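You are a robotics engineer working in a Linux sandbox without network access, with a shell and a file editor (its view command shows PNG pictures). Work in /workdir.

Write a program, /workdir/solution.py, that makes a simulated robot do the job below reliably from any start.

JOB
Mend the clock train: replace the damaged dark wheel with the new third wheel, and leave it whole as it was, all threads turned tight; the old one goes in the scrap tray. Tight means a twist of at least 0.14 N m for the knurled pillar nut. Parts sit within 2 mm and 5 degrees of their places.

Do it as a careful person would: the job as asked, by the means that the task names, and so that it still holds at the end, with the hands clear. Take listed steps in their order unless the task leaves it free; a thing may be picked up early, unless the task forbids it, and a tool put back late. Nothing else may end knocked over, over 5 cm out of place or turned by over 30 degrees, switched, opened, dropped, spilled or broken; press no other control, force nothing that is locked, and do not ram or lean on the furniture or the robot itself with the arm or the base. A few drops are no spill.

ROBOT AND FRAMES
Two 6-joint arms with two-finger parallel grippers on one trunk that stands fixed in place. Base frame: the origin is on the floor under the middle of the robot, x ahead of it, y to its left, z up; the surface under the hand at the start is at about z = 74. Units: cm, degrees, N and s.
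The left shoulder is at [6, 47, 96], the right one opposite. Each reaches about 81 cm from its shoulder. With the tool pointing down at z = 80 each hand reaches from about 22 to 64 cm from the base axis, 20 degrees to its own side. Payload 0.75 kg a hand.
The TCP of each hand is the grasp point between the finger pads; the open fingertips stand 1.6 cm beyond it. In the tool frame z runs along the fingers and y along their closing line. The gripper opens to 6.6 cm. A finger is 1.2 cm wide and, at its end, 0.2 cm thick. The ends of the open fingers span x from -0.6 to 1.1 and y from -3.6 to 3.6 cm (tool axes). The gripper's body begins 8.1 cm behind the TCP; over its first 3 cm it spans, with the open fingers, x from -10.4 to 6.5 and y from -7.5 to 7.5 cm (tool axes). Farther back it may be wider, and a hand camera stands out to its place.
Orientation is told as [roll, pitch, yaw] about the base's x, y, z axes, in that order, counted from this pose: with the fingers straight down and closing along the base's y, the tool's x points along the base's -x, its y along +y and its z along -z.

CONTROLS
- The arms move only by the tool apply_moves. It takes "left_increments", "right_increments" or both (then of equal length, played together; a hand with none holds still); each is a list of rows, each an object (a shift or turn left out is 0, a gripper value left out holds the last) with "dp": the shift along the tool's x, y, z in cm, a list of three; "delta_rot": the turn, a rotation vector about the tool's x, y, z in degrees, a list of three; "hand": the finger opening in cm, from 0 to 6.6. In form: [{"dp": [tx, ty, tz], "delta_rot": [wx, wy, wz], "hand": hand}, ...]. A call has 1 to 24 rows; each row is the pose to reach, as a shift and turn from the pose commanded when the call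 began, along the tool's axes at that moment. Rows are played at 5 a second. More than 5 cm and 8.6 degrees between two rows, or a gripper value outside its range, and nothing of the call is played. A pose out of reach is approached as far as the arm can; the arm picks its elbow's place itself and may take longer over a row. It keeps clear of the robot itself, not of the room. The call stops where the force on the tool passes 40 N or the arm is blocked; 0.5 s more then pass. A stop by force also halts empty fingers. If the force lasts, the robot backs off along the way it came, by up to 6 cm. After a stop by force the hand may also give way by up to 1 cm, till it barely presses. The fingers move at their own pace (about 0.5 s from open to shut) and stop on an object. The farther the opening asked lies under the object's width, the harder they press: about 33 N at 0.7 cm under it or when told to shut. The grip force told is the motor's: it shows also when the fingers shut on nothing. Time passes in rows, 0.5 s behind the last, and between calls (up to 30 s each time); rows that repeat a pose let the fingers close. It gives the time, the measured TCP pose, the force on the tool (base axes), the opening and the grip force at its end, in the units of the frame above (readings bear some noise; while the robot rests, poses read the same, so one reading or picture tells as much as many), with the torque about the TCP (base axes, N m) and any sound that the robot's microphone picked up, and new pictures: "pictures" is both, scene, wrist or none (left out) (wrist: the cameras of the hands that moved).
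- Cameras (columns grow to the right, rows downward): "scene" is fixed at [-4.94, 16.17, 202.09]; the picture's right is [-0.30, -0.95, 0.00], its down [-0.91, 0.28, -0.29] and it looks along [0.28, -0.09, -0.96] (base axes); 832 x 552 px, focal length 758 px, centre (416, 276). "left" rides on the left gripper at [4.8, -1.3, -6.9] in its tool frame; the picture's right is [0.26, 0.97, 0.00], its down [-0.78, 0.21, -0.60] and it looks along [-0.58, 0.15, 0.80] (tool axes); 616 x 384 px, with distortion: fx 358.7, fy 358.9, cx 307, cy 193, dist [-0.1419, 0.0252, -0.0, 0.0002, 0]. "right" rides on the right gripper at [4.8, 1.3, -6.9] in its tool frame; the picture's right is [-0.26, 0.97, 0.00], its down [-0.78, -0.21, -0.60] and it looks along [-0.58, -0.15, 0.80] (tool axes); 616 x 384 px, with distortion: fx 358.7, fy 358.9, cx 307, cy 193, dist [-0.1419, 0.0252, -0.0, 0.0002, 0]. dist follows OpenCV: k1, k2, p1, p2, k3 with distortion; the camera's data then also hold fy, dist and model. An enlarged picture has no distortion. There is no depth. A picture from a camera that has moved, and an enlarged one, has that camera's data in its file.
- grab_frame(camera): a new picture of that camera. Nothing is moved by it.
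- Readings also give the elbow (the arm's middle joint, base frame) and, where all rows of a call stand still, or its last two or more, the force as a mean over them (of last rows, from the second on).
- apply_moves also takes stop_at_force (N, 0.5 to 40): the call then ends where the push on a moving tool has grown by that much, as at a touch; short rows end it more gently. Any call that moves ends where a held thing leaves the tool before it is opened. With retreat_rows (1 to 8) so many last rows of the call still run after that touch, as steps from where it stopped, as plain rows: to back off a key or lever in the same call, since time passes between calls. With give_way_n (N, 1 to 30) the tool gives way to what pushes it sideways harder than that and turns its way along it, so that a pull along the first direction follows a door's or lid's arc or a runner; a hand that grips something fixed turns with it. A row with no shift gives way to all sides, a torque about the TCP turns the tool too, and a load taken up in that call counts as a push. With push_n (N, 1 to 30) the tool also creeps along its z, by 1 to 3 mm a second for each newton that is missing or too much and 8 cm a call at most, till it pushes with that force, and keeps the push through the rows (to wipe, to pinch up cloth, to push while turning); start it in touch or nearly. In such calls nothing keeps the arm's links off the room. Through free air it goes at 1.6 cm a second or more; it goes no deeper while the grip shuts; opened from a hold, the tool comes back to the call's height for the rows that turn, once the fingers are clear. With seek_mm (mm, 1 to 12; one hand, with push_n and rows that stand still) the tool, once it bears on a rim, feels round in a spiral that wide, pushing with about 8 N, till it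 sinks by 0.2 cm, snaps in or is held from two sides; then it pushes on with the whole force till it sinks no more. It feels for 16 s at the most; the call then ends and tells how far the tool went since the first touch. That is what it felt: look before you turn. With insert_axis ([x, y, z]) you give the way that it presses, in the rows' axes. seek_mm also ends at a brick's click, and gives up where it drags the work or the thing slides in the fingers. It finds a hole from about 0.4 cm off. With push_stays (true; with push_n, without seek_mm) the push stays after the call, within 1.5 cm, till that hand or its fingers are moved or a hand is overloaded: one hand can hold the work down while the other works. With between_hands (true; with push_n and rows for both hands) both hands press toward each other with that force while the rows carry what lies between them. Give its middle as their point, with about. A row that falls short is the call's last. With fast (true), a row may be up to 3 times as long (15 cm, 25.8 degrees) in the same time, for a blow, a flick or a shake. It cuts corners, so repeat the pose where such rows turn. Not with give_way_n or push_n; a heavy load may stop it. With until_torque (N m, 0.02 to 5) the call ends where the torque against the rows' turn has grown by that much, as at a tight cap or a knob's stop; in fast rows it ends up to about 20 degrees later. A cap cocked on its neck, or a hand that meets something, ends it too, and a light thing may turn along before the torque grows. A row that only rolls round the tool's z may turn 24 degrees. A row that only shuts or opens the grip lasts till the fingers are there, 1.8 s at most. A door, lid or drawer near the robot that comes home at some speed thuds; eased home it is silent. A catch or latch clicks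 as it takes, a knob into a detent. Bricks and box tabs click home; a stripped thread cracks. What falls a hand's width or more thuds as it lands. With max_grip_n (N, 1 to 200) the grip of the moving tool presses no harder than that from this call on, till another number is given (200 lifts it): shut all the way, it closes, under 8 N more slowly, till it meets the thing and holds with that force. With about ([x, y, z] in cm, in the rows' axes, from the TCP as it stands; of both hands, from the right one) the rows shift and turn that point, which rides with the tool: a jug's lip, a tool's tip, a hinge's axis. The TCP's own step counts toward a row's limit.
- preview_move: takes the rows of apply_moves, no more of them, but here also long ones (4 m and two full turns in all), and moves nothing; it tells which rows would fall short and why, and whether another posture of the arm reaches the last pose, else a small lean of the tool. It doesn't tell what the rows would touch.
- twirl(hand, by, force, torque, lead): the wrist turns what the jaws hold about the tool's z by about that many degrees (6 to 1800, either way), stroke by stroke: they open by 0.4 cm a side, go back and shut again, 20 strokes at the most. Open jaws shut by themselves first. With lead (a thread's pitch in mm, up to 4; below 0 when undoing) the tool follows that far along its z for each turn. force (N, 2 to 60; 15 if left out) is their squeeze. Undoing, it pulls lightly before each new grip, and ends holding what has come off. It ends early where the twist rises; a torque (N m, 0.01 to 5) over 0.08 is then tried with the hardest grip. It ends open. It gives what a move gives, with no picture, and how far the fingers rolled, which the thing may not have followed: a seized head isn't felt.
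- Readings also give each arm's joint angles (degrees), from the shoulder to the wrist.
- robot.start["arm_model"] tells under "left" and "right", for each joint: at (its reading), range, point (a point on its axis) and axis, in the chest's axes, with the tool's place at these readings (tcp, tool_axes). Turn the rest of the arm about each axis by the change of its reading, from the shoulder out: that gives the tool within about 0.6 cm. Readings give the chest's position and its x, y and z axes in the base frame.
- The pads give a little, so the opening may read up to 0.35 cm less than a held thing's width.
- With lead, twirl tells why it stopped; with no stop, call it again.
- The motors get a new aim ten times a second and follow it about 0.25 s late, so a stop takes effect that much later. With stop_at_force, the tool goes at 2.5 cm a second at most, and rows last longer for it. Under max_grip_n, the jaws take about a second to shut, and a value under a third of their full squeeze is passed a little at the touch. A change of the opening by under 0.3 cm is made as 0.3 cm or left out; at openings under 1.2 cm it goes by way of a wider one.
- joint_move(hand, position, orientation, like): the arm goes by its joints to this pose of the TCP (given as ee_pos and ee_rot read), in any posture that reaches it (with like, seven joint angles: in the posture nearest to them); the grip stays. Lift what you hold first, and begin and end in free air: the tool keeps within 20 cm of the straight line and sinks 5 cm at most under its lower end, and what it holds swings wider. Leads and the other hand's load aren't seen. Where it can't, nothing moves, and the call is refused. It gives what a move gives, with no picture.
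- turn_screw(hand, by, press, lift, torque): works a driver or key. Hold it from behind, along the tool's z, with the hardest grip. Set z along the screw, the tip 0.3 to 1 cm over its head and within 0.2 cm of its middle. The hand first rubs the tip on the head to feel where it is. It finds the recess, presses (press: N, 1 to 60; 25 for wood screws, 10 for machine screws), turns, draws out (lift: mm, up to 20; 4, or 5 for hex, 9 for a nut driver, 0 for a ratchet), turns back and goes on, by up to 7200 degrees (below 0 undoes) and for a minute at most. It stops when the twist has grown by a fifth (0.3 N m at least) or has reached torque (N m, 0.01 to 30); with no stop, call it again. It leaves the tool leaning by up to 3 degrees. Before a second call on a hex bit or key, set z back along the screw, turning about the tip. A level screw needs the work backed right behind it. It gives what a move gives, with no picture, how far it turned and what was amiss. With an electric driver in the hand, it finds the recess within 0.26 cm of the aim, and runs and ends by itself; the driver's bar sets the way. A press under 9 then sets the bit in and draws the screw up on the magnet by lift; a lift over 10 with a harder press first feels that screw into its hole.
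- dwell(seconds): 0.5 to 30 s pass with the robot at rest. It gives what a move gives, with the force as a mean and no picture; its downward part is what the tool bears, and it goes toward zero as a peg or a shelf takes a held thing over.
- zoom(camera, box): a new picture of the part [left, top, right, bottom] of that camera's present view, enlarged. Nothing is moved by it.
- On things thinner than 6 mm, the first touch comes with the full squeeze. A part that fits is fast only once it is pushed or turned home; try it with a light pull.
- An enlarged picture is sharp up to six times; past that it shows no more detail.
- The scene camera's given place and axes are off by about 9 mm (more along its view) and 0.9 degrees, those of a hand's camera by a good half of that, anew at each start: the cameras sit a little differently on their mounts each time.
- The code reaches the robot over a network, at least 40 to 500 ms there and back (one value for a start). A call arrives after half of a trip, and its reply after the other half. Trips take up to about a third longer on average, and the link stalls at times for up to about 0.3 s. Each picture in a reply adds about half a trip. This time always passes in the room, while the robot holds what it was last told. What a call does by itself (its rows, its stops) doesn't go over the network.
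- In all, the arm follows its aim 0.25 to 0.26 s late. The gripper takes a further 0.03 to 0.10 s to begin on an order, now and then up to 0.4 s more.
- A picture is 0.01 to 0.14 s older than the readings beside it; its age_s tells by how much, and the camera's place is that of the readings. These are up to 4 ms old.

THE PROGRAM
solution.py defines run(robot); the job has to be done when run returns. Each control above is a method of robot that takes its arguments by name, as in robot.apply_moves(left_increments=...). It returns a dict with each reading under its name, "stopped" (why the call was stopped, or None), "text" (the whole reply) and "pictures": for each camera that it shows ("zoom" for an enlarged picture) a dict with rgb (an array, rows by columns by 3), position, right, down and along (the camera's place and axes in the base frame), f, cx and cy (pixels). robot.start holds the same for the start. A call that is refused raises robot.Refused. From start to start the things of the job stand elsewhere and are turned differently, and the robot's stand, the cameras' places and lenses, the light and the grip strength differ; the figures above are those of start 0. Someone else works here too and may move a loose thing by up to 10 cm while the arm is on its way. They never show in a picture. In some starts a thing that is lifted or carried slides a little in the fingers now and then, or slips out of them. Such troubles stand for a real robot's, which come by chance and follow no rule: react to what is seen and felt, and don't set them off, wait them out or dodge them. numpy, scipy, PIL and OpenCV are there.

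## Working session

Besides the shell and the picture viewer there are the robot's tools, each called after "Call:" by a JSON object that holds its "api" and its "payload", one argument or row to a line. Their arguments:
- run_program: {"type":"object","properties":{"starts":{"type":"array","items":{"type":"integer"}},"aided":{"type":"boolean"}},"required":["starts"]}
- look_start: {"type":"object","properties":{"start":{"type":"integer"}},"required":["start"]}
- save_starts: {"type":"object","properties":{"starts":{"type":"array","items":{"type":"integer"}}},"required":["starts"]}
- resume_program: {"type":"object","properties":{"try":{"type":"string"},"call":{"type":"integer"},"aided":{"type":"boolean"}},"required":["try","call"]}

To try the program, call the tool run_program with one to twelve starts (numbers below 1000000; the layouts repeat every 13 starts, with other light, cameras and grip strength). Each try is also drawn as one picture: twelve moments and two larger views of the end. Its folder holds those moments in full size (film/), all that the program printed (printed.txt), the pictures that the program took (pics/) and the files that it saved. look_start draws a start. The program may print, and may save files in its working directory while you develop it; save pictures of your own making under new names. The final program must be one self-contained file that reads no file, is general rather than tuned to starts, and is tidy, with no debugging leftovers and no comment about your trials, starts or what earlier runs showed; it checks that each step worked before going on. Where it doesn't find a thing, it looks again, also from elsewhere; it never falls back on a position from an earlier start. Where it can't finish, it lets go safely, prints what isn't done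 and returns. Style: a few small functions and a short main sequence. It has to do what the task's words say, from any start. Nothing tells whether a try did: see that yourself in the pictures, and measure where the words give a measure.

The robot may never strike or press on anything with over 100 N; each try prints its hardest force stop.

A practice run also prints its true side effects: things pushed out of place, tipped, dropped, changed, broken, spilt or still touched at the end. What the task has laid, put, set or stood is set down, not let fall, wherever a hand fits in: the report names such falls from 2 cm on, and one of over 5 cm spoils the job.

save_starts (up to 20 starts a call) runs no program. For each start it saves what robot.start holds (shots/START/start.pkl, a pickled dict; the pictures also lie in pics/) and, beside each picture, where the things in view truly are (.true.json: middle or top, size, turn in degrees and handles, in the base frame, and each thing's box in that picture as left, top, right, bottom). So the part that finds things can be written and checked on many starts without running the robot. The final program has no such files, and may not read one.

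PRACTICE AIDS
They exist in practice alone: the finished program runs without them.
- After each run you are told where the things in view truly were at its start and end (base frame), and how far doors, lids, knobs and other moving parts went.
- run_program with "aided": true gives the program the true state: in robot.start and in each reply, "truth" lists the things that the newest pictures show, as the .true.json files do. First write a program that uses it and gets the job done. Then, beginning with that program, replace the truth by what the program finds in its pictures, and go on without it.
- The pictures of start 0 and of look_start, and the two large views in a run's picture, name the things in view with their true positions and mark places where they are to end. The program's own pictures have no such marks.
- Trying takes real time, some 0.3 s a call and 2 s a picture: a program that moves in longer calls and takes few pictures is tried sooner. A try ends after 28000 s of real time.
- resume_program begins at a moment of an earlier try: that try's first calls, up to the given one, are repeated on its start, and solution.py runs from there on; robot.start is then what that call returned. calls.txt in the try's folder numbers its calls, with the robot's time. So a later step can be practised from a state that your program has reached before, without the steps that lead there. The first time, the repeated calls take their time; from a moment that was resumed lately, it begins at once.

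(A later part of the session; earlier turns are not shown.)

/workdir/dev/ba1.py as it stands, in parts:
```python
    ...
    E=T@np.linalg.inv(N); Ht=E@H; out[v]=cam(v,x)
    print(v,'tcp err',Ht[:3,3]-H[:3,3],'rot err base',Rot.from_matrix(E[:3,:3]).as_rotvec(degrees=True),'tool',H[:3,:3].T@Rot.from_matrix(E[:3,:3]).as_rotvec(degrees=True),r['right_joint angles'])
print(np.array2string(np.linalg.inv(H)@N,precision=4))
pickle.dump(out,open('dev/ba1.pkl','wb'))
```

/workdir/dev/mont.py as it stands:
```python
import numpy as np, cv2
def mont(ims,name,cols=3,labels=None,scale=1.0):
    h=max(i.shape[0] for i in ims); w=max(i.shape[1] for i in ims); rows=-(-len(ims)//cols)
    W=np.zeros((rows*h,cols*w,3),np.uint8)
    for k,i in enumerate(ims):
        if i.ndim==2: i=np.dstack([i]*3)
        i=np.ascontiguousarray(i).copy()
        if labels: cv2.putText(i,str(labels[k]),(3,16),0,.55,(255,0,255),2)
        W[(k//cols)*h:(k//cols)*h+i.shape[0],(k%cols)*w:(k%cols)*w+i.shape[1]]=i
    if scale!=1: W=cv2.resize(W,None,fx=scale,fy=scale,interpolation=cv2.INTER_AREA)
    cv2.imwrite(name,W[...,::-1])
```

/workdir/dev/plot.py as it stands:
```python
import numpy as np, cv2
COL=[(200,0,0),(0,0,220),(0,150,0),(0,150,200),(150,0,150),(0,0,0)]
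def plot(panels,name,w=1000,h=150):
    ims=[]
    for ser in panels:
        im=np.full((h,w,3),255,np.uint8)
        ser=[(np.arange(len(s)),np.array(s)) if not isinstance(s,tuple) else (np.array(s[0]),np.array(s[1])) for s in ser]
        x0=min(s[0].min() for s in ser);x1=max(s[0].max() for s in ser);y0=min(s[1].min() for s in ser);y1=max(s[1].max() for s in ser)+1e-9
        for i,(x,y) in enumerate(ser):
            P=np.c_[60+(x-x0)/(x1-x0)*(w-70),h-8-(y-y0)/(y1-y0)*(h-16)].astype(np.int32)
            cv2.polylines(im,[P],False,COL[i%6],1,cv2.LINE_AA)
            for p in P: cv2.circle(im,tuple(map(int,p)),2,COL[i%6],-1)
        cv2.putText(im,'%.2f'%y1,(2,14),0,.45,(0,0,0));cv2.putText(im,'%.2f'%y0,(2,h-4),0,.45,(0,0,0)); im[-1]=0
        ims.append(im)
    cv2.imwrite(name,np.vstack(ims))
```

```bash
mkdir -p /workdir/src; cd /workdir; cat > src/10_geom.py <<'EOF'
"""Mends the clock train: changes the damaged third wheel for the new one.

Units are cm, degrees and N. Poses are 4 x 4 matrices. The hands find their true place by fitting the
outlines of the movement, of their own fingers and of the part that they hold to their camera's picture.
"""
import cv2
import numpy as np
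from scipy.optimize import least_squares
from scipy.spatial.transform import Rotation

UP = np.array([0., 0., 1.])
TOOL_DOWN = np.diag([-1., 1., -1.])


class Failed(Exception):
    """A step did not work."""


# ---------------------------------------------------------------- geometry

def frame(rotation=np.eye(3), position=(0, 0, 0)):
    pose = np.eye(4)
    pose[:3, :3], pose[:3, 3] = rotation, position
    return pose


def turn(vector):
    return Rotation.from_rotvec(vector, degrees=True).as_matrix()


def turn_of(rotation):
    return Rotation.from_matrix(rotation).as_rotvec(degrees=True)


def inverse(pose):
    return frame(pose[:3, :3].T, -pose[:3, :3].T @ pose[:3, 3])


def carry(pose, points):
    return np.asarray(points, float) @ pose[:3, :3].T + pose[:3, 3]


def unit(vector):
    return np.asarray(vector, float) / np.linalg.norm(vector)


def heading(degrees):
    return np.array([np.cos(np.radians(degrees)), np.sin(np.radians(degrees)), 0.])


def bearing(vector):
    return np.degrees(np.arctan2(vector[1], vector[0]))


def wrap(degrees):
    return (degrees + 180) % 360 - 180


def angle(a, b):
    return np.degrees(np.arccos(np.clip(unit(a) @ unit(b), -1, 1)))


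def shifted(pose, shift):
    return frame(pose[:3, :3], pose[:3, 3] + shift)


def nudged(pose, change):
    """The pose shifted by change[:3] and turned about its own origin by change[3:6]."""
    return frame(turn(change[3:6]) @ pose[:3, :3], pose[:3, 3] + change[:3])


def swung(pose, point, vector):
    """The pose turned about a point."""
    return frame(turn(vector), point - turn(vector) @ point) @ pose


def difference(goal, pose):
    """The change that nudges the pose to the goal."""
    return np.r_[goal[:3, 3] - pose[:3, 3], turn_of(goal[:3, :3] @ pose[:3, :3].T)]


def tool_pose(position, yaw, lean):
    """Closing line level; the fingers lean from straight down toward the yaw's direction."""
    return frame(turn(UP * yaw) @ turn([0, -lean, 0]) @ TOOL_DOWN, position)


def ramp(value, low, high):
    return np.clip((value - low) / (high - low), 0, 1)

EOF
cat > src/20_vision.py <<'EOF'

# ---------------------------------------------------------------- pictures and outline fitting

class View:
    """A picture without distortion, with its camera's pose as read."""

    def __init__(self, picture):
        self.rgb = picture['rgb'].astype(np.float32)
        self.valid = np.ones(self.rgb.shape[:2], np.uint8)
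        self.f = float(picture['f'])
        self.centre = np.array([picture['cx'], picture['cy']]) - .5
        axes = np.c_[picture['right'], picture['down'], picture['along']]
        self.pose = frame(Rotation.from_matrix(axes).as_matrix(), picture['position'])
        if 'dist' in picture:
            self.straighten(picture)

    def straighten(self, picture):
        lens = np.array([[self.f, 0, self.centre[0]], [0, picture['fy'], self.centre[1]], [0, 0, 1]])
        margin = np.array([40, 24])
        self.centre = self.centre + margin
        plain = np.array([[self.f, 0, self.centre[0]], [0, self.f, self.centre[1]], [0, 0, 1]])
        size = tuple(int(n) for n in self.rgb.shape[1::-1] + 2 * margin)
        maps = cv2.initUndistortRectifyMap(lens, np.array(picture['dist'], float), None, plain, size, cv2.CV_32FC1)
        self.rgb = cv2.remap(self.rgb, *maps, cv2.INTER_CUBIC, borderMode=cv2.BORDER_REPLICATE).clip(0, 255)
        self.valid = cv2.remap(self.valid, *maps, cv2.INTER_NEAREST)

    def pixels(self, points):
        """Where points given in the camera's frame appear."""
        return points[..., :2] / np.maximum(points[..., 2:], .5) * self.f + self.centre

    def ray(self, pixel):
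        return np.r_[(np.asarray(pixel) - self.centre) / self.f, 1]


def sample(image, pixels):
    """The image's values at an array of pixel places; 0 outside it."""
    flat = pixels.reshape(-1, 2).astype(np.float32)
    grid = np.resize(flat, (len(flat) // 1000 + 1, 1000, 2))
    values = cv2.remap(image, grid, None, cv2.INTER_LINEAR)
    return values.reshape(-1, *image.shape[2:])[:len(flat)].reshape(pixels.shape[:-1] + image.shape[2:])


def likeness(rgb, material):
    """How much each colour looks like the material, from 0 to 1."""
    red, green, blue = np.moveaxis(np.log(rgb + 4), -1, 0)
    warm, yellow, light = red - green - .03, green - blue - .04, rgb.max(-1)
    tint = np.hypot(warm, yellow)
    if material == 'mat':
        return ramp(warm, -.06, -.16)
    if material == 'wood':
        return ramp(warm, -.1, .05)
    if material == 'red':
        return ramp(warm, .45, .65) * ramp(yellow, .45, .3)
    if material == 'brass':
        glare = ramp(light, 195, 225) * ramp(warm, .17, .1) * ramp(yellow, .13, .22)
        return np.maximum(ramp(yellow, .36, .55) * ramp(light, 35, 60), glare)
    if material == 'steel':
        return ramp(tint, .3, .16) * ramp(warm, -.17, -.09) * ramp(light, 55, 95)
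    return ramp(tint, .22, .12) * ramp(light, 125, 85)


class Shape:
    """Convex solids, each a material and its corners. A solid hides those before it in the list.

    One with the material None only hides.
    """

    def __init__(self, solids):
        self.solids = solids
        self.points = np.vstack([corners for _, corners in solids])
        self.ends = np.cumsum([0] + [len(corners) for _, corners in solids])

    def __add__(self, other):
        return Shape(self.solids + other.solids)

    def moved(self, pose):
        return Shape([(material, carry(pose, corners)) for material, corners in self.solids])

    def ghost(self):
        return Shape([(None, corners) for _, corners in self.solids])

    def reversed(self):
        return Shape(self.solids[::-1])


def paint(mask, pixels, margin):
    hull = cv2.convexHull(pixels.clip(-5000, 5000).round().astype(np.int32))
    cv2.fillConvexPoly(mask, hull, 1)
    if margin:
        cv2.polylines(mask, [hull], True, 1, 2 * margin)


def cover(view, shape, margin=3):
    """A mask of what a shape, given in the camera's frame, hides."""
    mask = np.zeros_like(view.valid)
    for _, corners in shape.solids:
        paint(mask, view.pixels(corners), margin)
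    return mask


class Outline:
    """Probes along the visible outline of a shape whose corners appear at the given pixels."""

    def __init__(self, view, shape, pixels, hidden=None, spacing=4):
        blocked = 1 - cv2.erode(view.valid, np.ones((7, 7), np.uint8), borderValue=0)
        if hidden is not None:
            blocked |= hidden
        rows, self.materials = [np.zeros((0, 4))], [material for material, _ in shape.solids]
        for index in reversed(range(len(shape.solids))):
            own = pixels[shape.ends[index]:shape.ends[index + 1]]
            if self.materials[index]:
                rows.append(self.probes(own, shape.ends[index], index, blocked, spacing))
            paint(blocked, own, 2)
        rows = np.vstack(rows)
        self.first, self.second, self.solid = rows[:, :3].astype(int).T
        self.share = rows[:, 3:]
        along = pixels[self.second] - pixels[self.first]
        self.along = along / np.linalg.norm(along, axis=1, keepdims=True)
        self.normal = self.along[:, ::-1] * [1, -1]

    @staticmethod
    def probes(own, offset, index, blocked, spacing):
        first = cv2.convexHull(own.astype(np.float32), returnPoints=False)[:, 0]
        second = np.roll(first, -1)
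        run = np.r_[0, np.cumsum(np.linalg.norm(own[second] - own[first], axis=1))]
        steps = np.linspace(0, run[-1], int(np.clip(run[-1] / spacing, 16, 1500)), endpoint=False)
        side = np.searchsorted(run, steps, 'right').clip(1, len(first)) - 1
        share = (steps - run[side]) / np.maximum(np.diff(run)[side], 1e-9)
        at = own[first[side]] + share[:, None] * (own[second[side]] - own[first[side]])
        free = sample(1 - blocked, at) > 0
        return np.c_[first[side] + offset, second[side] + offset, np.full(len(side), index), share][free]

    def at(self, pixels):
        return pixels[self.first] * (1 - self.share) + pixels[self.second] * self.share

    def likeness(self, colours):
        """For colours in rows, one row a probe: their likeness to that probe's material."""
        result = np.zeros(colours.shape[:-1])
        for index in np.unique(self.solid):
            result[self.solid == index] = likeness(colours[self.solid == index], self.materials[index])
        return result


def find_edges(view, outline, pixels, reach):
    """For each probe, the best edge within reach along its normal, and how sure it is."""
    at = outline.at(pixels)
    steps = np.arange(-reach - 3, reach + 4)
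    line = at[:, None] + steps[:, None] * outline.normal[:, None]
    colours = np.mean([sample(view.rgb, line + side * outline.along[:, None]) for side in (-1, 0, 1)], 0)
    like = outline.likeness(colours)
    slope = np.linalg.norm(colours[:, 2:] - colours[:, :-2], axis=2) / (colours[:, 1:-1].max(2) + 60)
    inner, outer = np.maximum(like[:, :-6], like[:, 1:-5]), np.minimum(like[:, 6:], like[:, 5:-1])
    peak = (slope[:, 2:-2] >= slope[:, 1:-3]) & (slope[:, 2:-2] >= slope[:, 3:-1])
    score = np.minimum(slope[:, 2:-2], .4) * peak * (inner - outer).clip(0) * sample(view.valid, line[:, 6:])
    best = np.argmax(score * (1 - .5 * (steps[3:-3] / reach) ** 2), 1)
    row = np.arange(len(at))
    before, here, after = (slope[row, best + k] for k in (1, 2, 3))
    fine = ((before - after) / np.minimum(2 * (before + after - 2 * here), -1e-6)).clip(-.5, .5)
    return at + (best - reach + fine)[:, None] * outline.normal, ramp(score[row, best], .01, .08)


class Fit:
    """Fits parameters to outlines. Each term is (view, shape, corners(parameters) in the camera, hidden mask).

    spread is how far each parameter may lie from 0. After the fit, support is the share of the outline
    that lies on edges, count their number and doubt the parameters' covariance.
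    """

    def __init__(self, terms, spread, start=None, reaches=(10, 6, 3, 3)):
        self.terms, self.spread = terms, np.asarray(spread, float)
        self.x = np.zeros(len(spread)) if start is None else np.array(start, float)
        for reach in reaches:
            self.matches = [self.match(term, reach) for term in terms]
            self.solve(max(.7, reach / 5))
        sure = np.concatenate([sure for _, _, sure in self.matches])
        self.count = float(np.sum(sure * (np.abs(self.misses(self.x)) < 1.5)))
        self.support = self.count / max(len(sure), 1)

    def match(self, term, reach):
        view, shape, corners, hidden = term
        pixels = view.pixels(corners(self.x))
        outline = Outline(view, shape, pixels, hidden)
        return (outline, *find_edges(view, outline, pixels, reach))

    def misses(self, x):
        return np.concatenate([np.sum((outline.at(view.pixels(corners(x))) - edges) * outline.normal, 1)
                               for (view, _, corners, _), (outline, edges, _) in zip(self.terms, self.matches)])

    def solve(self, tolerance):
        sure = np.concatenate([sure for _, _, sure in self.matches])
        prior, misses = np.diag(self.spread ** -2), self.misses(self.x)
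        slopes = np.array([(self.misses(self.x + step) - misses) / 1e-4 for step in np.eye(len(self.x)) * 1e-4]).T
        for _ in range(6):
            weighted = slopes.T * (.15 * sure / (1 + (misses / tolerance) ** 2) / tolerance ** 2)
            self.doubt = np.linalg.inv(weighted @ slopes + prior)
            self.x = self.x - self.doubt @ (weighted @ misses + prior @ self.x)
            misses = self.misses(self.x)


def best_slide(view, shape, pixels, hidden, reach, step=4):
    """The slide across the picture that lays a shape's outline best on its materials' borders, and its score."""
    outline = Outline(view, shape, pixels, hidden, spacing=8)
    if len(outline.solid) < 10:
        return np.zeros(2), 0.
    steps = np.arange(-reach, reach + 1, step)
    slides = np.stack(np.meshgrid(steps, steps), -1).reshape(-1, 2)
    at = outline.at(pixels)[:, None] + slides
    inner, outer = (at + side * step * outline.normal[:, None] for side in (-1, 1))
    seen = sample(view.valid, inner) * sample(view.valid, outer)
    score = (outline.likeness(sample(view.rgb, inner)) - outline.likeness(sample(view.rgb, outer))) * seen
    score = cv2.GaussianBlur(score.mean(0).reshape(len(steps), -1), (3, 3), .7).ravel()
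    return slides[score.argmax()], score.max()

EOF
cat > dev/build.py <<'EOF'
import glob,sys
files=sorted(glob.glob('/workdir/src/*.py'))
src=''.join(open(f).read() for f in files)
if __name__=='__main__':
    extra=''.join('\n'+open(f).read() for f in sys.argv[1:])
    open('/workdir/solution.py','w').write(src.rstrip()+'\n'+extra)
EOF
cat > dev/env.py <<'EOF'
import sys,pickle,json,glob,time
sys.path.insert(0,'/workdir/dev')
import build
exec(compile(build.src,'sol','exec'))
from mont import mont
from plot import plot
np.set_printoptions(precision=2,suppress=True,linewidth=200)
def draw(fit,k=0,z=1):
    view,shape,corners,hidden=fit.terms[k]; o,e,s=fit.matches[k]
    im=cv2.resize(view.rgb.astype(np.uint8),None,fx=z,fy=z,interpolation=cv2.INTER_CUBIC); at=o.at(view.pixels(corners(fit.x)))
    m=np.abs(np.sum((at-e)*o.normal,1))
    for p,ss,mm in zip(at,s,m):
        cv2.circle(im,tuple(np.round(((p+.5)*z-.5)*8).astype(int).tolist()),8,(0,255,0) if ss>.5 and mm<1.5 else (255,0,0) if ss>.5 else (0,80,255),-1,cv2.LINE_AA,3)
    return im
def wire(view,shape,z=1,im=None):
    if im is None: im=cv2.resize(view.rgb.astype(np.uint8),None,fx=z,fy=z,interpolation=cv2.INTER_CUBIC)
    for m,c in shape.solids:
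        h=cv2.convexHull((((view.pixels(c)+.5)*z-.5).clip(-5000,5000)*8).astype(np.int32)); cv2.polylines(im,[h],True,(0,255,255),1,cv2.LINE_AA,3)
    return im
def rpose(r,h): return frame(Rotation.from_euler('xyz',r[h+'_ee_rot'],degrees=True).as_matrix()@TOOL_DOWN,r[h+'_ee_pos'])
EOF
cat > dev/fing1.py <<'EOF'
exec(open('/workdir/dev/env.py').read())
P=pickle.load(open('runs/005_start5/pics.pkl','rb'))
p=P[12]; v=View(p); C=inverse(rpose(p['rep'],'right'))@v.pose
print(C); print([ (q['tag'],q['rep']['right_finger_gap']) for q in P[12:19]])
# triangulate from picks
def tri(picks):
    A=[];b=[]
    for i,uv,sg in picks:
        v=View(P[i]); 
        if 'dist' in P[i]:
            K=np.array([[v.f,0,306.5],[0,358.9,192.5],[0,0,1]]); xy=cv2.undistortPoints(np.array([[uv]],float),K,P[i]['dist'])[0,0]; d=np.r_[xy,1]
        else: d=v.ray(uv)
        d=unit(C[:3,:3]@d); o=C[:3,3]-np.array([0,sg*P[i]['rep']['right_finger_gap']/2,0]); N=np.eye(3)-np.outer(d,d); A.append(N); b.append(N@o)
    x=np.linalg.lstsq(np.vstack(A),np.concatenate(b),rcond=None); return x[0],np.sqrt(x[1])
print('L near',tri([(12,(175,168),-1),(15,(168,224),-1),(16,(279,142),-1)]))
print('L far',tri([(12,(189,195),-1),(15,(214,340),-1),(16,(288,174),-1)]))
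print('L outer',tri([(12,(171,168),-1),(15,(149,228),-1),(18,(290,193),-1)]))
print('R near',tri([(12,(418,108),1),(15,(450,155),1),(16,(300,136),1)]))
print('R outer',tri([(12,(424,107),1),(15,(470,150),1),(18,(322,187),1)]))
mont([cv2.resize(P[12]['rgb'][90:300,60:560],None,fx=2,fy=2,interpolation=cv2.INTER_CUBIC)],'pics/a.png',1)
EOF
python3 dev/fing1.py
```

```text
[[-0.26 -0.78 -0.58  4.77]
 [ 0.97 -0.21 -0.15  1.22]
 [ 0.   -0.6   0.8  -6.9 ]
 [ 0.    0.    0.    1.  ]]
[('g6.6', 6.59), ('g4.0', 4.0), ('g2.0', 2.0), ('gz2.0', 2.0), ('g0.6', 0.6), ('g0.0', 0.0), ('gz0.0', 0.0)]
L near (array([ 0.67, -0.31,  1.24]), array([0.04]))
L far (array([-0.33, -0.35,  1.25]), array([0.04]))
L outer (array([ 0.66, -0.47,  1.32]), array([0.03]))
R near (array([ 0.71, -0.33,  1.21]), array([0.02]))
R outer (array([ 0.75, -0.2 ,  1.14]), array([0.01]))
```

```bash
cd /workdir; cat > dev/fing2.py <<'EOF'
exec(open('/workdir/dev/env.py').read())
P=pickle.load(open('runs/005_start5/pics.pkl','rb'))
def fshape(d,gap):
    out=[]
    for k,s in enumerate((-1,1)):
        w,t0=.5+d[0],.15+d[1]; xa,xb,t1,xc,xd=np.array([-1,1,1.2,-1,1])+d[2+5*k:7+5*k]
        out.append(('black',np.array([[x,s*(gap/2+y),1.6] for x in(-w,w) for y in (0,t0)]+[[xa,s*gap/2,-1.4],[xb,s*gap/2,-1.4],[xc,s*(gap/2+t1),-1.4],[xd,s*(gap/2+t1),-1.4]])))
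    return Shape(out)
terms=[]
C0=inverse(rpose(P[12]['rep'],'right'))@View(P[12]).pose
C0=shifted(C0,[-.17,.33,.36])
for i in (12,13,14,15,16,18,0,1,2):
    v=View(P[i]); g=P[i]['rep']['right_finger_gap']
    def corners(x,g=g): return carry(inverse(nudged(C0,x[:6])),fshape(x[6:],g).points)
    hid=cover(v,Shape([(None,carry(inverse(C0),[[x,s*(g/2+y),z] for x in(-1.1,1.1) for y in (-.1,1.5) for z in (-1.2,-2.5)])) for s in (-1,1)]))
    terms.append((v,fshape(np.zeros(12),g),corners,hid))
f=Fit(terms,[.3]*3+[.4]*3+[.3]*12,reaches=(30,20,12,8,5,3,3,3))
print(f.x[:6],np.sqrt(np.diag(f.doubt))[:6],f.x[6:],f.support)
mont([draw(f,k) for k in range(6)],'pics/a.png',3,scale=.8)
EOF
python3 dev/fing2.py
```

```text
[-0.05 -0.07 -0.05 -0.45  0.01 -0.13] [0.05 0.03 0.04 0.21 0.37 0.12] [ 0.02 -0.15 -0.14  0.   -0.1   0.    0.2   0.24 -0.36  0.13  0.    0.14] 0.7176952005185601
```

View /workdir/pics/a.png

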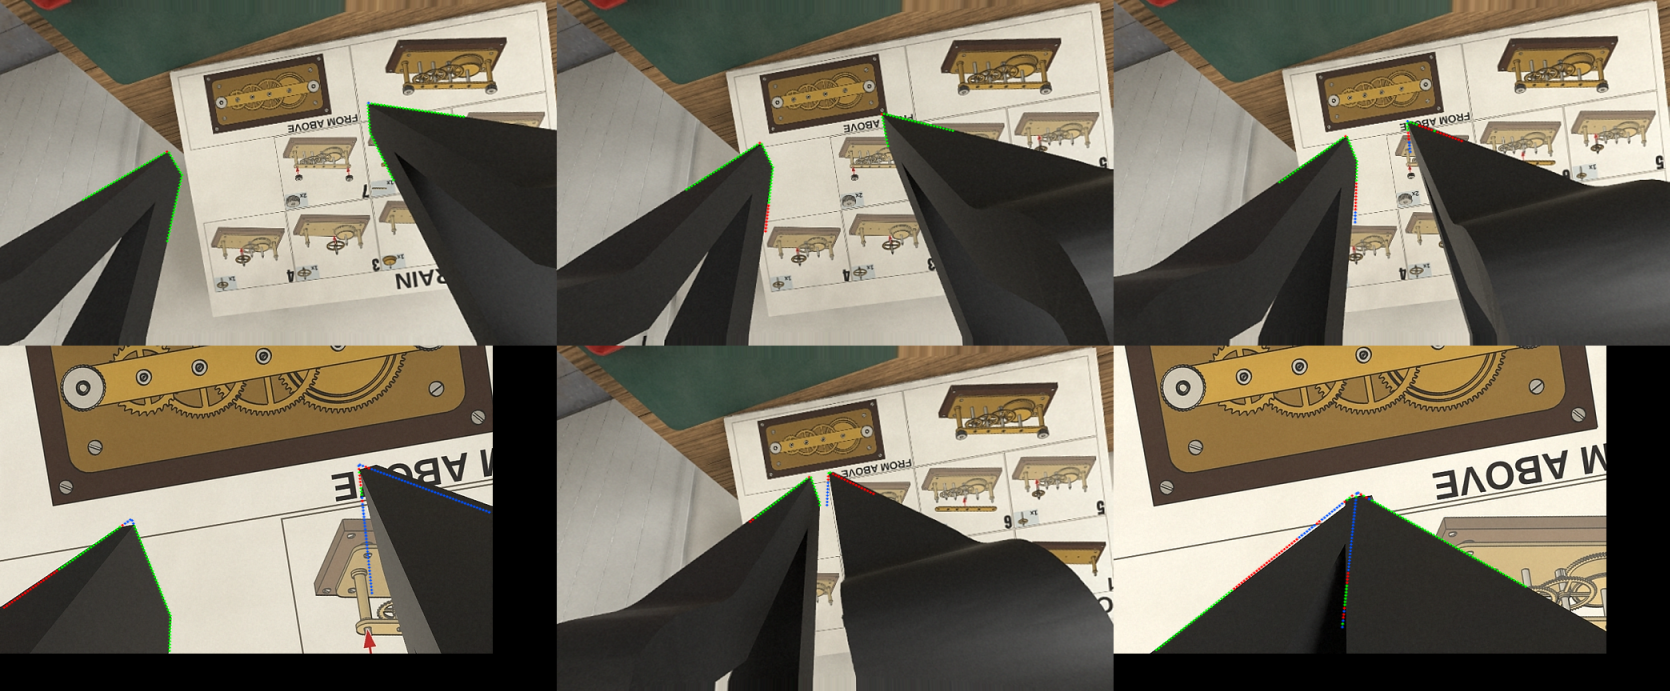

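```bash
cd /workdir; cat > dev/fing2.py <<'EOF'
exec(open('/workdir/dev/env.py').read())
P=pickle.load(open('runs/005_start5/pics.pkl','rb'))
def fshape(d,gap):
    out=[]
    for k,s in enumerate((-1,1)):
        w,t0=.5+d[0],.15+d[1]; xa,xb,t1,yi,xd=np.array([-1.1,1.1,.9,.15,1.1])+d[2:7]
        out.append(('black',np.array([[x,s*(gap/2+y),1.6] for x in(-w,w) for y in (0,t0)]+[[xa,s*(gap/2+yi),-1.4],[xb,s*(gap/2+yi),-1.4],[xa,s*(gap/2+t1),-1.4],[xd,s*(gap/2+t1),-1.4]])))
    return Shape(out)
terms=[]
C0=inverse(rpose(P[12]['rep'],'right'))@View(P[12]).pose
C0=shifted(C0,[-.17,.33,.36])
for i in (12,13,14,15,16,18,0,1,2):
    v=View(P[i]); g=P[i]['rep']['right_finger_gap']
    def corners(x,g=g): return carry(inverse(nudged(C0,x[:6])),fshape(x[6:],g).points)
    hid=cover(v,Shape([(None,carry(inverse(C0),[[x,s*(g/2+y),z] for x in(-1.1,1.1) for y in (-.1,1.5) for z in (-1.3,-2.5)])) for s in (-1,1)]))
    terms.append((v,fshape(np.zeros(7),g),corners,hid))
for x0 in (0,.3,-.3):
    s=np.zeros(13); s[9]=x0; s[12]=x0
    f=Fit(terms,[.3]*3+[.4]*3+[.3,.02]+[.3]*5,s,reaches=(30,20,12,8,5,3,3,3))
    print(f.x[:6],np.sqrt(np.diag(f.doubt))[:6],f.x[6:],f.support)
    if x0==0: mont([draw(f,k) for k in range(6)],'pics/a.png',3,scale=.8)
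EOF
python3 dev/fing2.py
```

```text
[-0.02 -0.04 -0.05 -0.3  -0.03 -0.03] [0.05 0.02 0.03 0.12 0.37 0.08] [-0.01  0.   -0.22 -0.06  0.43  0.02  0.07] 0.7668995192304305
[-0.02 -0.04 -0.05 -0.3  -0.03 -0.03] [0.05 0.02 0.03 0.12 0.37 0.08] [-0.01  0.   -0.22 -0.05  0.43  0.02  0.07] 0.765395845793552
[-0.02 -0.04 -0.05 -0.3  -0.02 -0.03] [0.05 0.02 0.03 0.12 0.37 0.08] [-0.01  0.   -0.22 -0.03  0.43  0.02  0.07] 0.7664839925298725
```

```bash
cd /workdir; cat > dev/fing3.py <<'EOF'
exec(open('/workdir/dev/env.py').read())
def fshape(d,gap):
    out=[]
    for k,s in enumerate((-1,1)):
        w,t0=.5+d[0],.15+d[1]; xa,xb,t1,yi,xd=np.array([-1.32,1.05,1.33,.17,1.17])+d[2:7]
        out.append(('black',np.array([[x,s*(gap/2+y),1.6] for x in(-w,w) for y in (0,t0)]+[[xa,s*(gap/2+yi),-1.4],[xb,s*(gap/2+yi),-1.4],[xa,s*(gap/2+t1),-1.4],[xd,s*(gap/2+t1),-1.4]])))
    return Shape(out)
ims=[];X=[]
for s in range(13):
  S=pickle.load(open(f'shots/{s}/start.pkl','rb'))
  for h in ('left','right'):
    v=View(S['pictures'][h]); g=S[h+'_finger_gap']; C0=inverse(rpose(S,h))@v.pose; sh=fshape(np.zeros(7),g)
    best=None
    for dz in (-.6,-.3,0,.3,.6):
        C=shifted(C0,C0[:3,2]*dz); pts=carry(inverse(C),sh.points)
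        sl,sc=best_slide(v,sh,v.pixels(pts),None,48)
        if best is None or sc>best[0]: best=(sc,C[:3,3]-C0[:3,3]-C[:3,:2]@sl/v.f*pts[:,2].mean())
    C=shifted(C0,best[1])
    hid=cover(v,Shape([(None,carry(inverse(C),[[x,sg*(g/2+y),z] for x in(-1.4,1.4) for y in (-.1,1.7) for z in (-1.0,-2.5)])) for sg in (-1,1)]))
    f=Fit([(v,sh,lambda x: carry(inverse(nudged(C0,x)),sh.points),hid)],[.5]*3+[.35]*3,np.r_[best[1],0,0,0],reaches=(16,10,5,3,3))
    print(s,h,C0[:3,3],'%.2f'%best[0],f.x,'%.2f'%f.support); X.append(f.x); ims.append(draw(f)[60:330,60:640])
X=np.array(X); print(X[::2].mean(0),X[1::2].mean(0),X.std(0))
mont(ims[:12],'pics/a.png',3)
EOF
python3 dev/fing3.py
```

```text
0 left [ 4.71 -1.19 -6.97] 0.32 [-0.71  0.11  0.49  0.16 -0.05 -0.21] 0.67
0 right [ 4.77  1.33 -6.87] 0.46 [-0.36 -0.01  0.19  0.03 -0.05 -0.21] 0.92
1 left [ 4.78 -1.18 -6.96] 0.34 [-0.91 -0.19  0.14  0.18 -0.06 -0.06] 0.93
1 right [ 4.86  1.34 -6.88] 0.43 [-0.8  -0.17  0.32 -0.02 -0.06 -0.05] 0.96
2 left [ 4.71 -1.24 -6.97] 0.26 [-1.02  0.9   0.78 -0.17 -0.07  0.01] 0.68
2 right [ 4.73  1.34 -6.82] 0.41 [ 0.56 -0.39 -1.09  0.09  0.02 -0.07] 0.98
3 left [ 4.76 -1.17 -6.98] 0.45 [-0.29 -0.36  0.05  0.15 -0.06 -0.11] 0.96
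3 right [ 4.86  1.3  -6.91] 0.46 [ 0.57  0.11 -0.63 -0.33  0.06  0.43] 0.91
4 left [ 4.82 -1.22 -6.98] 0.39 [-0.08 -0.15  0.06  0.04 -0.07  0.1 ] 0.94
4 right [ 4.85  1.26 -6.91] 0.35 [-0.4   0.46 -0.56 -0.23 -0.08  0.2 ] 0.96
5 left [ 4.84 -1.35 -6.98] 0.37 [-0.55 -0.03 -0.06  0.16 -0.09 -0.11] 0.98
5 right [ 4.77  1.19 -6.92] 0.41 [-0.2   0.35  0.34 -0.19 -0.    0.05] 0.93
6 left [ 4.78 -1.18 -6.96] 0.39 [-0.09 -0.55  0.05  0.35 -0.03 -0.36] 0.92
6 right [ 4.86  1.32 -6.87] 0.47 [-0.06 -0.35 -0.48 -0.02 -0.03  0.06] 1.00
7 left [ 4.83 -1.33 -6.96] 0.47 [ 0.27 -0.01 -0.57  0.22 -0.02 -0.29] 0.97
7 right [ 4.76  1.18 -6.88] 0.40 [ 0.44  0.4   0.32 -0.23 -0.02  0.1 ] 0.98
8 left [ 4.74 -1.38 -7.  ] 0.51 [-0.36  0.08  0.44  0.27 -0.09 -0.25] 0.98
8 right [ 4.68  1.28 -6.87] 0.46 [ 0.05  0.04 -0.62 -0.18 -0.04  0.26] 0.98
9 left [ 4.85 -1.25 -6.98] 0.45 [-0.58  0.49  0.38 -0.08 -0.07  0.09] 0.93
9 right [ 4.86  1.22 -6.9 ] 0.42 [-0.2  -0.17 -0.32 -0.18 -0.06  0.29] 0.98
10 left [ 4.77 -1.19 -6.94] 0.37 [-0.7   0.24 -0.03  0.09 -0.09 -0.27] 0.97
10 right [ 4.84  1.32 -6.9 ] 0.43 [-0.04 -0.13  0.24  0.1  -0.05 -0.25] 0.99
11 left [ 4.75 -1.19 -6.96] 0.31 [-0.86  0.52 -0.04  0.01 -0.03 -0.14] 0.91
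11 right [ 4.84  1.34 -6.91] 0.46 [ 0.17  0.18 -0.49  0.01 -0.02 -0.09] 0.92
12 left [ 4.88 -1.37 -6.97] 0.30 [-1.19 -0.07  0.96  0.05 -0.05  0.11] 0.95
12 right [ 4.75  1.16 -6.87] 0.50 [-0.04  0.33 -0.03 -0.06 -0.02 -0.1 ] 1.00
[-0.55  0.08  0.2   0.11 -0.06 -0.11] [-0.02  0.05 -0.22 -0.09 -0.03  0.05] [0.47 0.33 0.47 0.17 0.03 0.19]
```

View /workdir/pics/a.png

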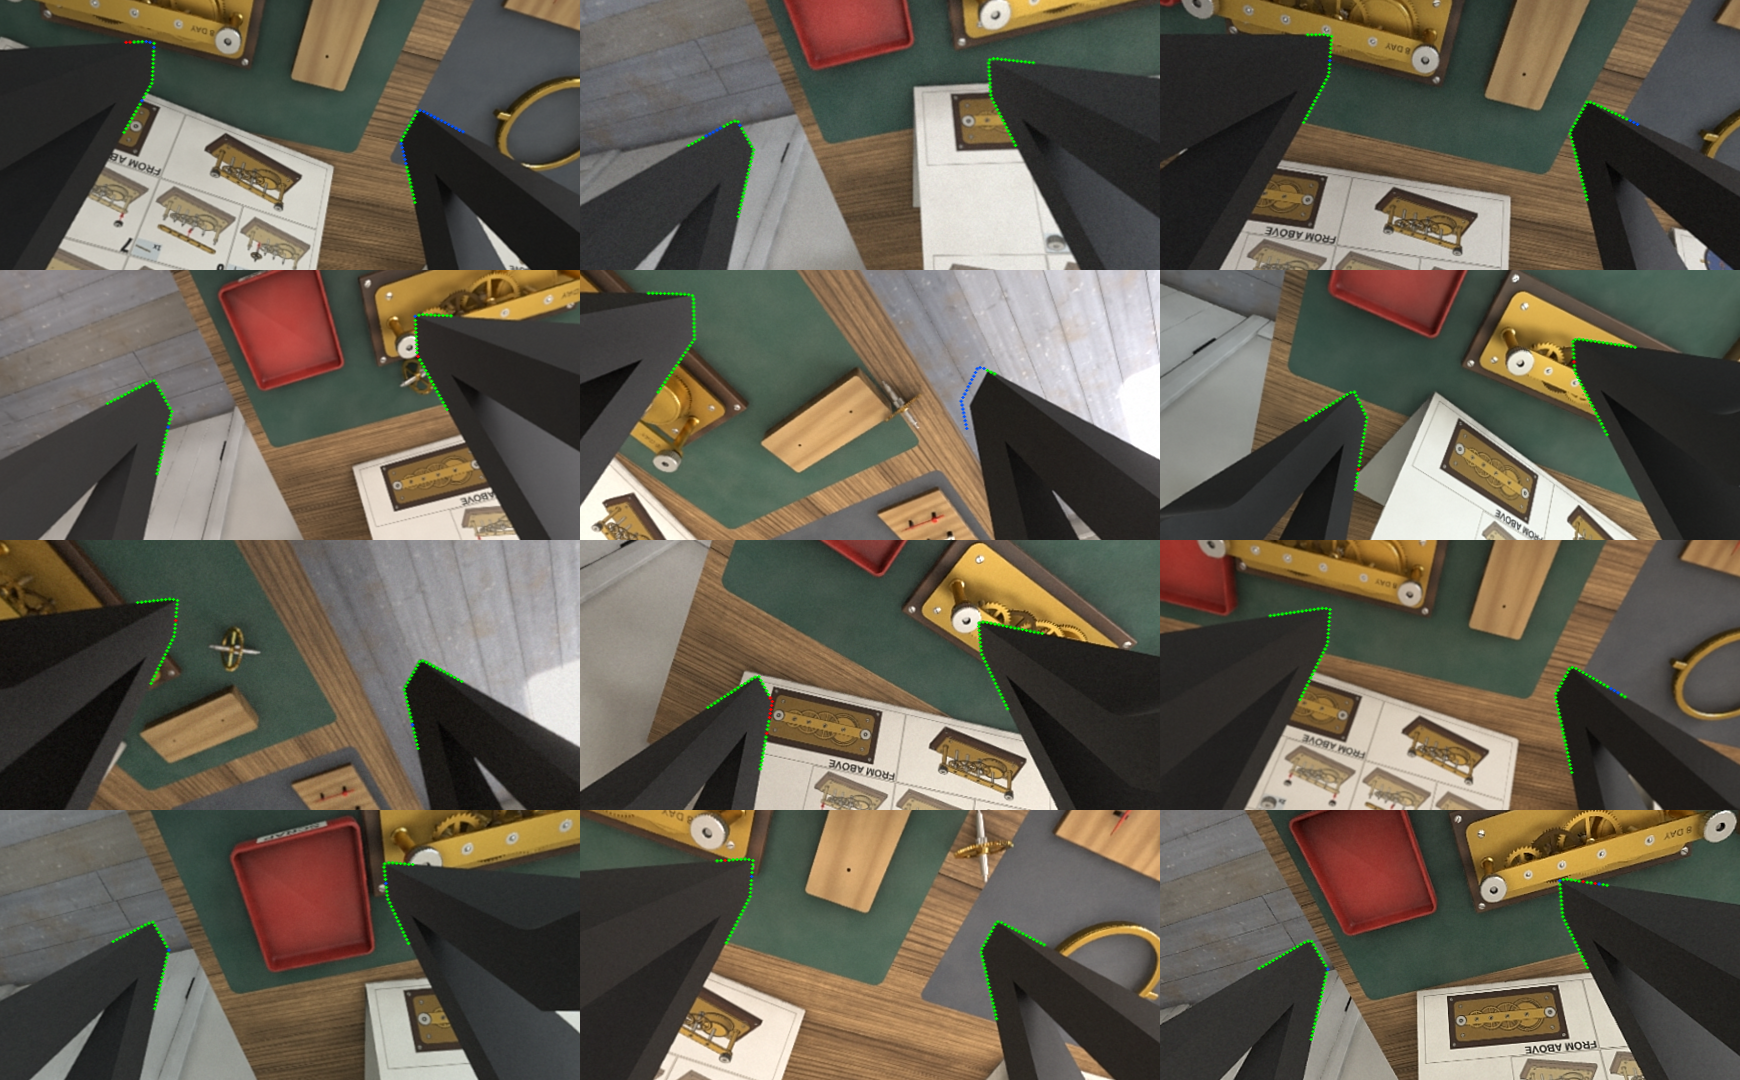

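```bash
cd /workdir
cat > dev/mov1.py <<'EOF'
exec(open('/workdir/dev/env.py').read())
P=pickle.load(open('runs/005_start5/pics.pkl','rb')); B=pickle.load(open('dev/ba1.pkl','rb'))
def cyl(x,y,r,z0,z1,n=24):
    a=np.linspace(0,2*np.pi,n,endpoint=False); c=np.c_[x+r*np.cos(a),y+r*np.sin(a)]
    return np.vstack([np.c_[c,np.full(n,z)] for z in (z0,z1)])
def slab(a,b,r,z0,z1):
    return np.vstack([cyl(sx*(a-r),sy*(b-r),r,z0,z1) for sx in(-1,1) for sy in(-1,1)])
D=dict(bx=11.2,by=5.4,bz0=74.,bz1=74.9,px=10,py=4.1,pr=1,pz0=75.8,pz1=76.1,sx=8.64,sy=3.05,sr=.33,sh=.12,tx=10.5,ty=4.72,tz=75.0,j0=-4.18,j1=-.46,j2=2.78,j3=5.58,jr=.37,nr=1.05,nz=83.25,gx=9.7,gy=1.,gz=81.6,ar=.25,cr=.45)
K=list(D)
def shape(x):
    d=type('d',(),{k:D[k]+v for k,v in zip(K,x)}); C=[(a,b) for a in(-1,1) for b in(-1,1)]; J=[d.j0,d.j1,d.j2,d.j3]
    S=[('wood',slab(d.bx,d.by,.15,d.bz0,d.bz1))]+[('steel',cyl(a*d.tx,b*d.ty,d.sr,d.tz,d.tz+d.sh)) for a,b in C]
    S+=[('brass',slab(d.px,d.py,d.pr,d.pz0,d.pz1))]+[('steel',cyl(a*d.sx,b*d.sy,d.sr,d.pz1,d.pz1+d.sh)) for a,b in C]
    S+=[('steel',cyl(j,0,d.ar,76.1,78.3)) for j in J[2:]]
    S+=[(None,cyl(J[0],0,3.1,76.5,78.1)),(None,cyl(J[1],0,2.6,78.4,78.9)),(None,cyl(J[2],0,2.2,79,79.5)),(None,cyl(J[3],0,1.65,79.6,80.1))]
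    S+=[('steel',cyl(j,0,d.ar,80.2,81.6)) for j in J[1:]]
    S+=[('brass',cyl(a*8.7,0,d.cr,76.1,81.6)) for a in(-1,1)]
    S+=[('brass',slab(d.gx,d.gy,.99,d.gz,82))]+[('steel',cyl(j,0,d.jr,82,82.01)) for j in J]+[('steel',cyl(a*8.7,0,d.nr,82,d.nz)) for a in(-1,1)]
    return Shape(S)
def fingers(gap): return Shape([(None,np.array([[x,s*(gap/2+y),1.6] for x in(-.5,.5) for y in (0,.15)]+[[x,s*(gap/2+y),-3.6] for x in(-2,1.7) for y in (0,2.3)])) for s in(-1,1)])
M=frame(turn([0,0,-90]),[38.5,-6,0])
C0=nudged(inverse(rpose(P[12]['rep'],'right'))@View(P[12]).pose,np.array([-.19,.29,.31,-.3,0,0]))
V=list(range(10))+[19+1]; cams=[]; views=[];hids=[]
sh0=shape(np.zeros(len(K)))
for i in V:
    v=View(P[i]); hid=None
    if i<10:
        H=nudged(rpose(P[i]['rep'],'right'),np.array([0,0,-.3,.8,2.6,-3.2])); T=inverse(M)@H@frame(C0[:3,:3],C0[:3,3]-[-.19,.29,.31]); hid=cover(v,fingers(6.6).moved(inverse(C0)),5)
        T=B.get(i,T) if i!=3 else T
    else: T=inverse(M)@v.pose
    sl,sc=best_slide(v,sh0,v.pixels(carry(inverse(T),sh0.points)),hid,40 if i<10 else 120)
    T=frame(T[:3,:3]@turn(np.degrees([sl[1]/v.f,-sl[0]/v.f,0])),T[:3,3])
    O=inverse(T)@frame(position=[0,0,78])
    f=Fit([(v,sh0,lambda x: carry(nudged(O,x),sh0.points-[0,0,78]),hid)],[1]*3+[3]*3,reaches=(16,10,6,4,3))
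    print(i,sl,'%.2f'%sc,'%.2f'%f.support,f.x); cams.append(nudged(O,f.x)); views.append(v); hids.append(hid)
n=len(K)
import functools
@functools.lru_cache(8)
def pts(t): return shape(np.array(t)).points-[0,0,78]
terms=[(v,sh0,(lambda x,k=k: carry(nudged(cams[k],x[n+6*k:n+6*k+6]),pts(tuple(x[:n])))),hids[k]) for k,v in enumerate(views)]
sp=np.full(n,.2); sp[K.index('bz0')]=.01
f=Fit(terms,np.r_[sp,([.5]*3+[2]*3)*len(V)],reaches=(8,5,4,3,3))
print(f.support,' '.join('%s=%.3f(%.2f)'%(k,D[k]+f.x[i],np.sqrt(f.doubt[i,i])) for i,k in enumerate(K)))
for k,i in enumerate(V[:10]):
    T=M@frame(position=[0,0,78])@inverse(nudged(cams[k],f.x[n+6*k:n+6*k+6]))@inverse(C0); print(i,difference(T,rpose(P[i]['rep'],'right')),P[i]['rep']['right_joint angles'])
pickle.dump([frame(position=[0,0,78])@inverse(nudged(cams[k],f.x[n+6*k:n+6*k+6])) for k in range(len(V))],open('dev/cams5.pkl','wb'))
mont([draw(f,k)[:432,:696] for k in (0,1,3,7,8,9)],'pics/a.png',3,scale=.85)
EOF
time python3 dev/mov1.py
```

```text
0 [0 0] 0.57 0.53 [-0.04  0.   -0.12  0.45 -0.38 -0.27]
1 [0 0] 0.55 0.59 [ 0.01  0.04 -0.06 -0.1   0.07  0.08]
2 [4 8] 0.61 0.70 [-0.02  0.09 -0.31  0.73 -0.18  0.13]
3 [4 8] 0.56 0.70 [-0.   -0.03 -0.13  0.38 -0.12 -0.55]
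4 [0 0] 0.57 0.60 [ 0.06  0.11 -0.41  0.21 -0.41 -0.1 ]
5 [0 0] 0.54 0.64 [-0.02  0.02 -0.54  0.56  0.23  0.17]
6 [-8  0] 0.52 0.65 [-0.12 -0.07 -0.77  0.58  0.51 -0.13]
7 [0 0] 0.53 0.66 [-0.01 -0.01 -0.15  0.42 -0.12  0.15]
8 [0 0] 0.38 0.57 [-0.11 -0.05 -0.25 -0.74  0.69  0.12]
9 [8 0] 0.19 0.56 [ 0.15 -0.31 -0.65 -2.19  0.65  0.16]
20 [60 32] 0.49 0.50 [ 0.03 -0.05  0.91  1.52  0.28  0.14]
0.7060848216295619 bx=11.192(0.01) by=5.480(0.01) bz0=74.008(0.01) bz1=75.006(0.02) px=9.998(0.01) py=4.192(0.01) pr=1.013(0.03) pz0=75.798(0.01) pz1=76.177(0.01) sx=8.593(0.01) sy=3.002(0.01) sr=0.363(0.01) sh=0.011(0.02) tx=10.404(0.01) ty=4.699(0.01) tz=75.150(0.02) j0=-4.192(0.01) j1=-0.476(0.01) j2=2.747(0.01) j3=5.581(0.01) jr=0.381(0.00) nr=1.095(0.01) nz=83.233(0.02) gx=9.667(0.08) gy=1.011(0.01) gz=81.592(0.01) ar=0.066(0.01) cr=0.443(0.01)
0 [-0.32 -0.46  0.31  0.07  2.65 -1.76] [44.4, 62.5, 0.0, 16.6, 14.5, 115.5, 48.8]
1 [-0.37 -0.33  0.    0.49  2.75 -2.99] [50.7, 39.7, 0.0, 63.5, -0.5, 78.4, 50.7]
2 [-0.33 -0.41 -0.04  0.28  2.61 -3.38] [47.4, 30.7, 0.0, 83.1, -0.7, 67.8, 17.7]
3 [-0.06 -0.59 -0.26  0.43  3.1  -3.53] [47.5, 19.0, 0.0, 104.6, 0.1, 37.9, -2.4]
4 [-0.04 -0.6  -0.02 -0.14  2.37 -3.45] [48.6, 26.7, 0.0, 88.5, -0.7, 65.5, -40.4]
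5 [-0.23 -0.18 -0.06  0.46  2.56 -2.88] [55.6, 42.2, 0.0, 57.5, -0.6, 81.4, 100.4]
6 [-0.   -0.09 -0.12  0.45  2.18 -2.91] [54.9, 42.2, 0.0, 58.0, -0.8, 80.7, 144.1]
7 [-0.24 -0.48 -0.19  0.45  2.9  -3.23] [59.2, 36.3, 0.0, 70.7, -9.8, 69.8, 62.7]
8 [ 0.11 -0.8  -0.36  0.92  1.66 -4.38] [69.2, 30.7, 0.0, 98.5, -39.6, 48.2, 95.1]
9 [ 0.21 -0.93  0.17  0.92  4.92 -4.3 ] [75.1, 36.2, 0.0, 103.2, -59.2, 46.9, 119.5]
real	0m3.373s
user	0m3.898s
sys	0m0.410s
```

View /workdir/pics/a.png

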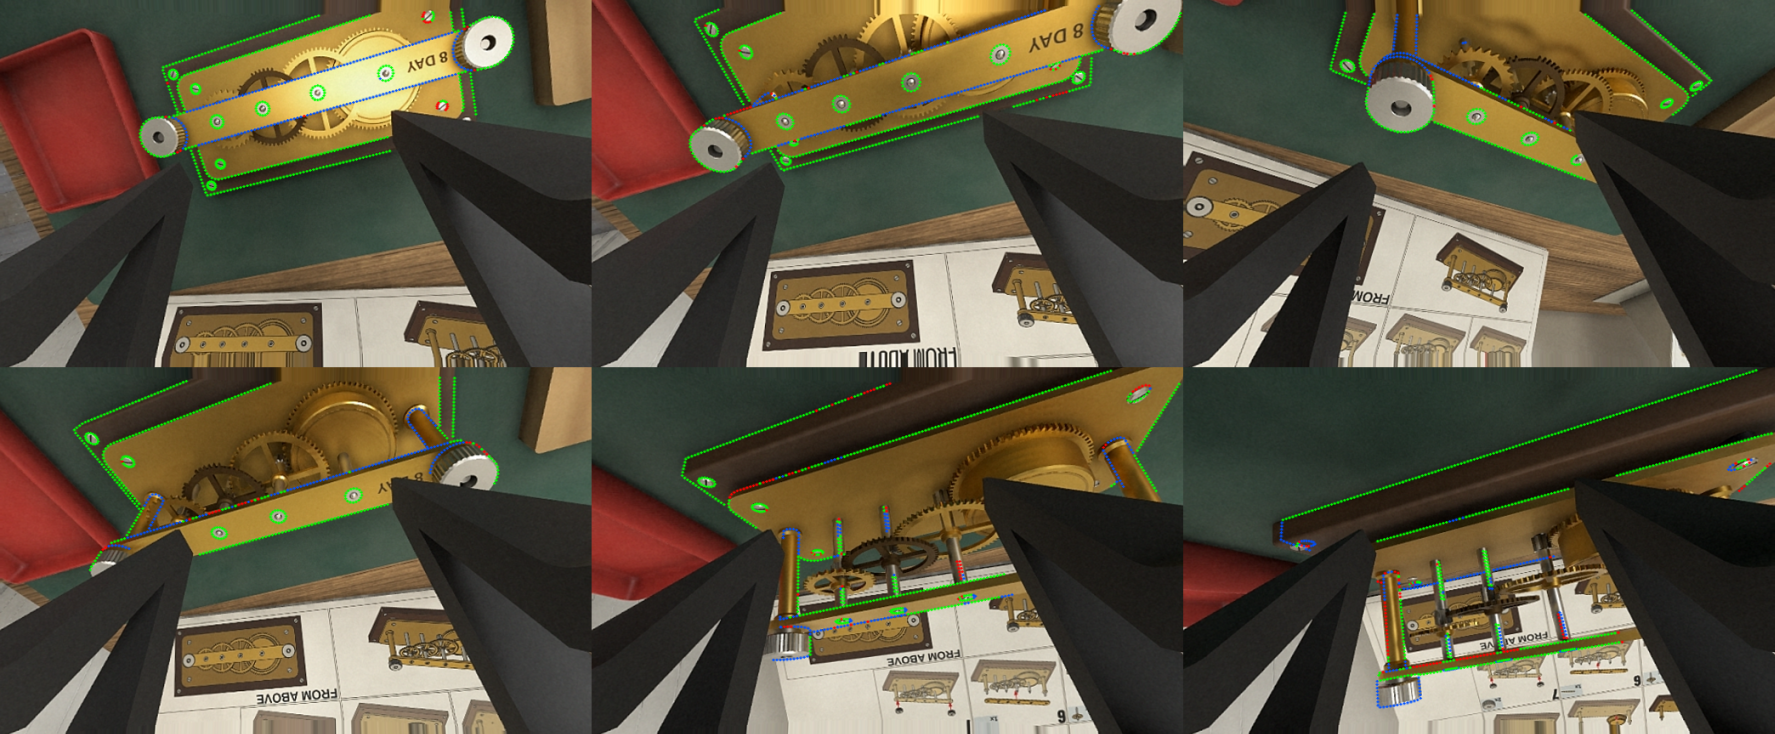

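```bash
cd /workdir
cat > dev/rect.py <<'EOF'
exec(open('/workdir/dev/env.py').read())
P=pickle.load(open('runs/005_start5/pics.pkl','rb')); C=pickle.load(open('dev/cams5.pkl','rb'))
ims=[]
for k in (8,9):
    v=View(P[k]); s=60
    X,Z=np.meshgrid(np.arange(-5,10.5,1/s),np.arange(84,75.5,-1/s))
    im=sample(v.rgb,v.pixels(carry(inverse(C[k]),np.stack([X,0*X,Z],-1)))).astype(np.uint8).copy()
    for z in range(76,85): 
        y=int((84-z)*s); im[min(y,len(im)-1),::4]=(0,255,255); cv2.putText(im,str(z),(0,y),0,.5,(0,255,255))
    ims.append(im)
mont(ims,'pics/a.png',2)
EOF
python3 dev/rect.py
```

```text
(no output)
```

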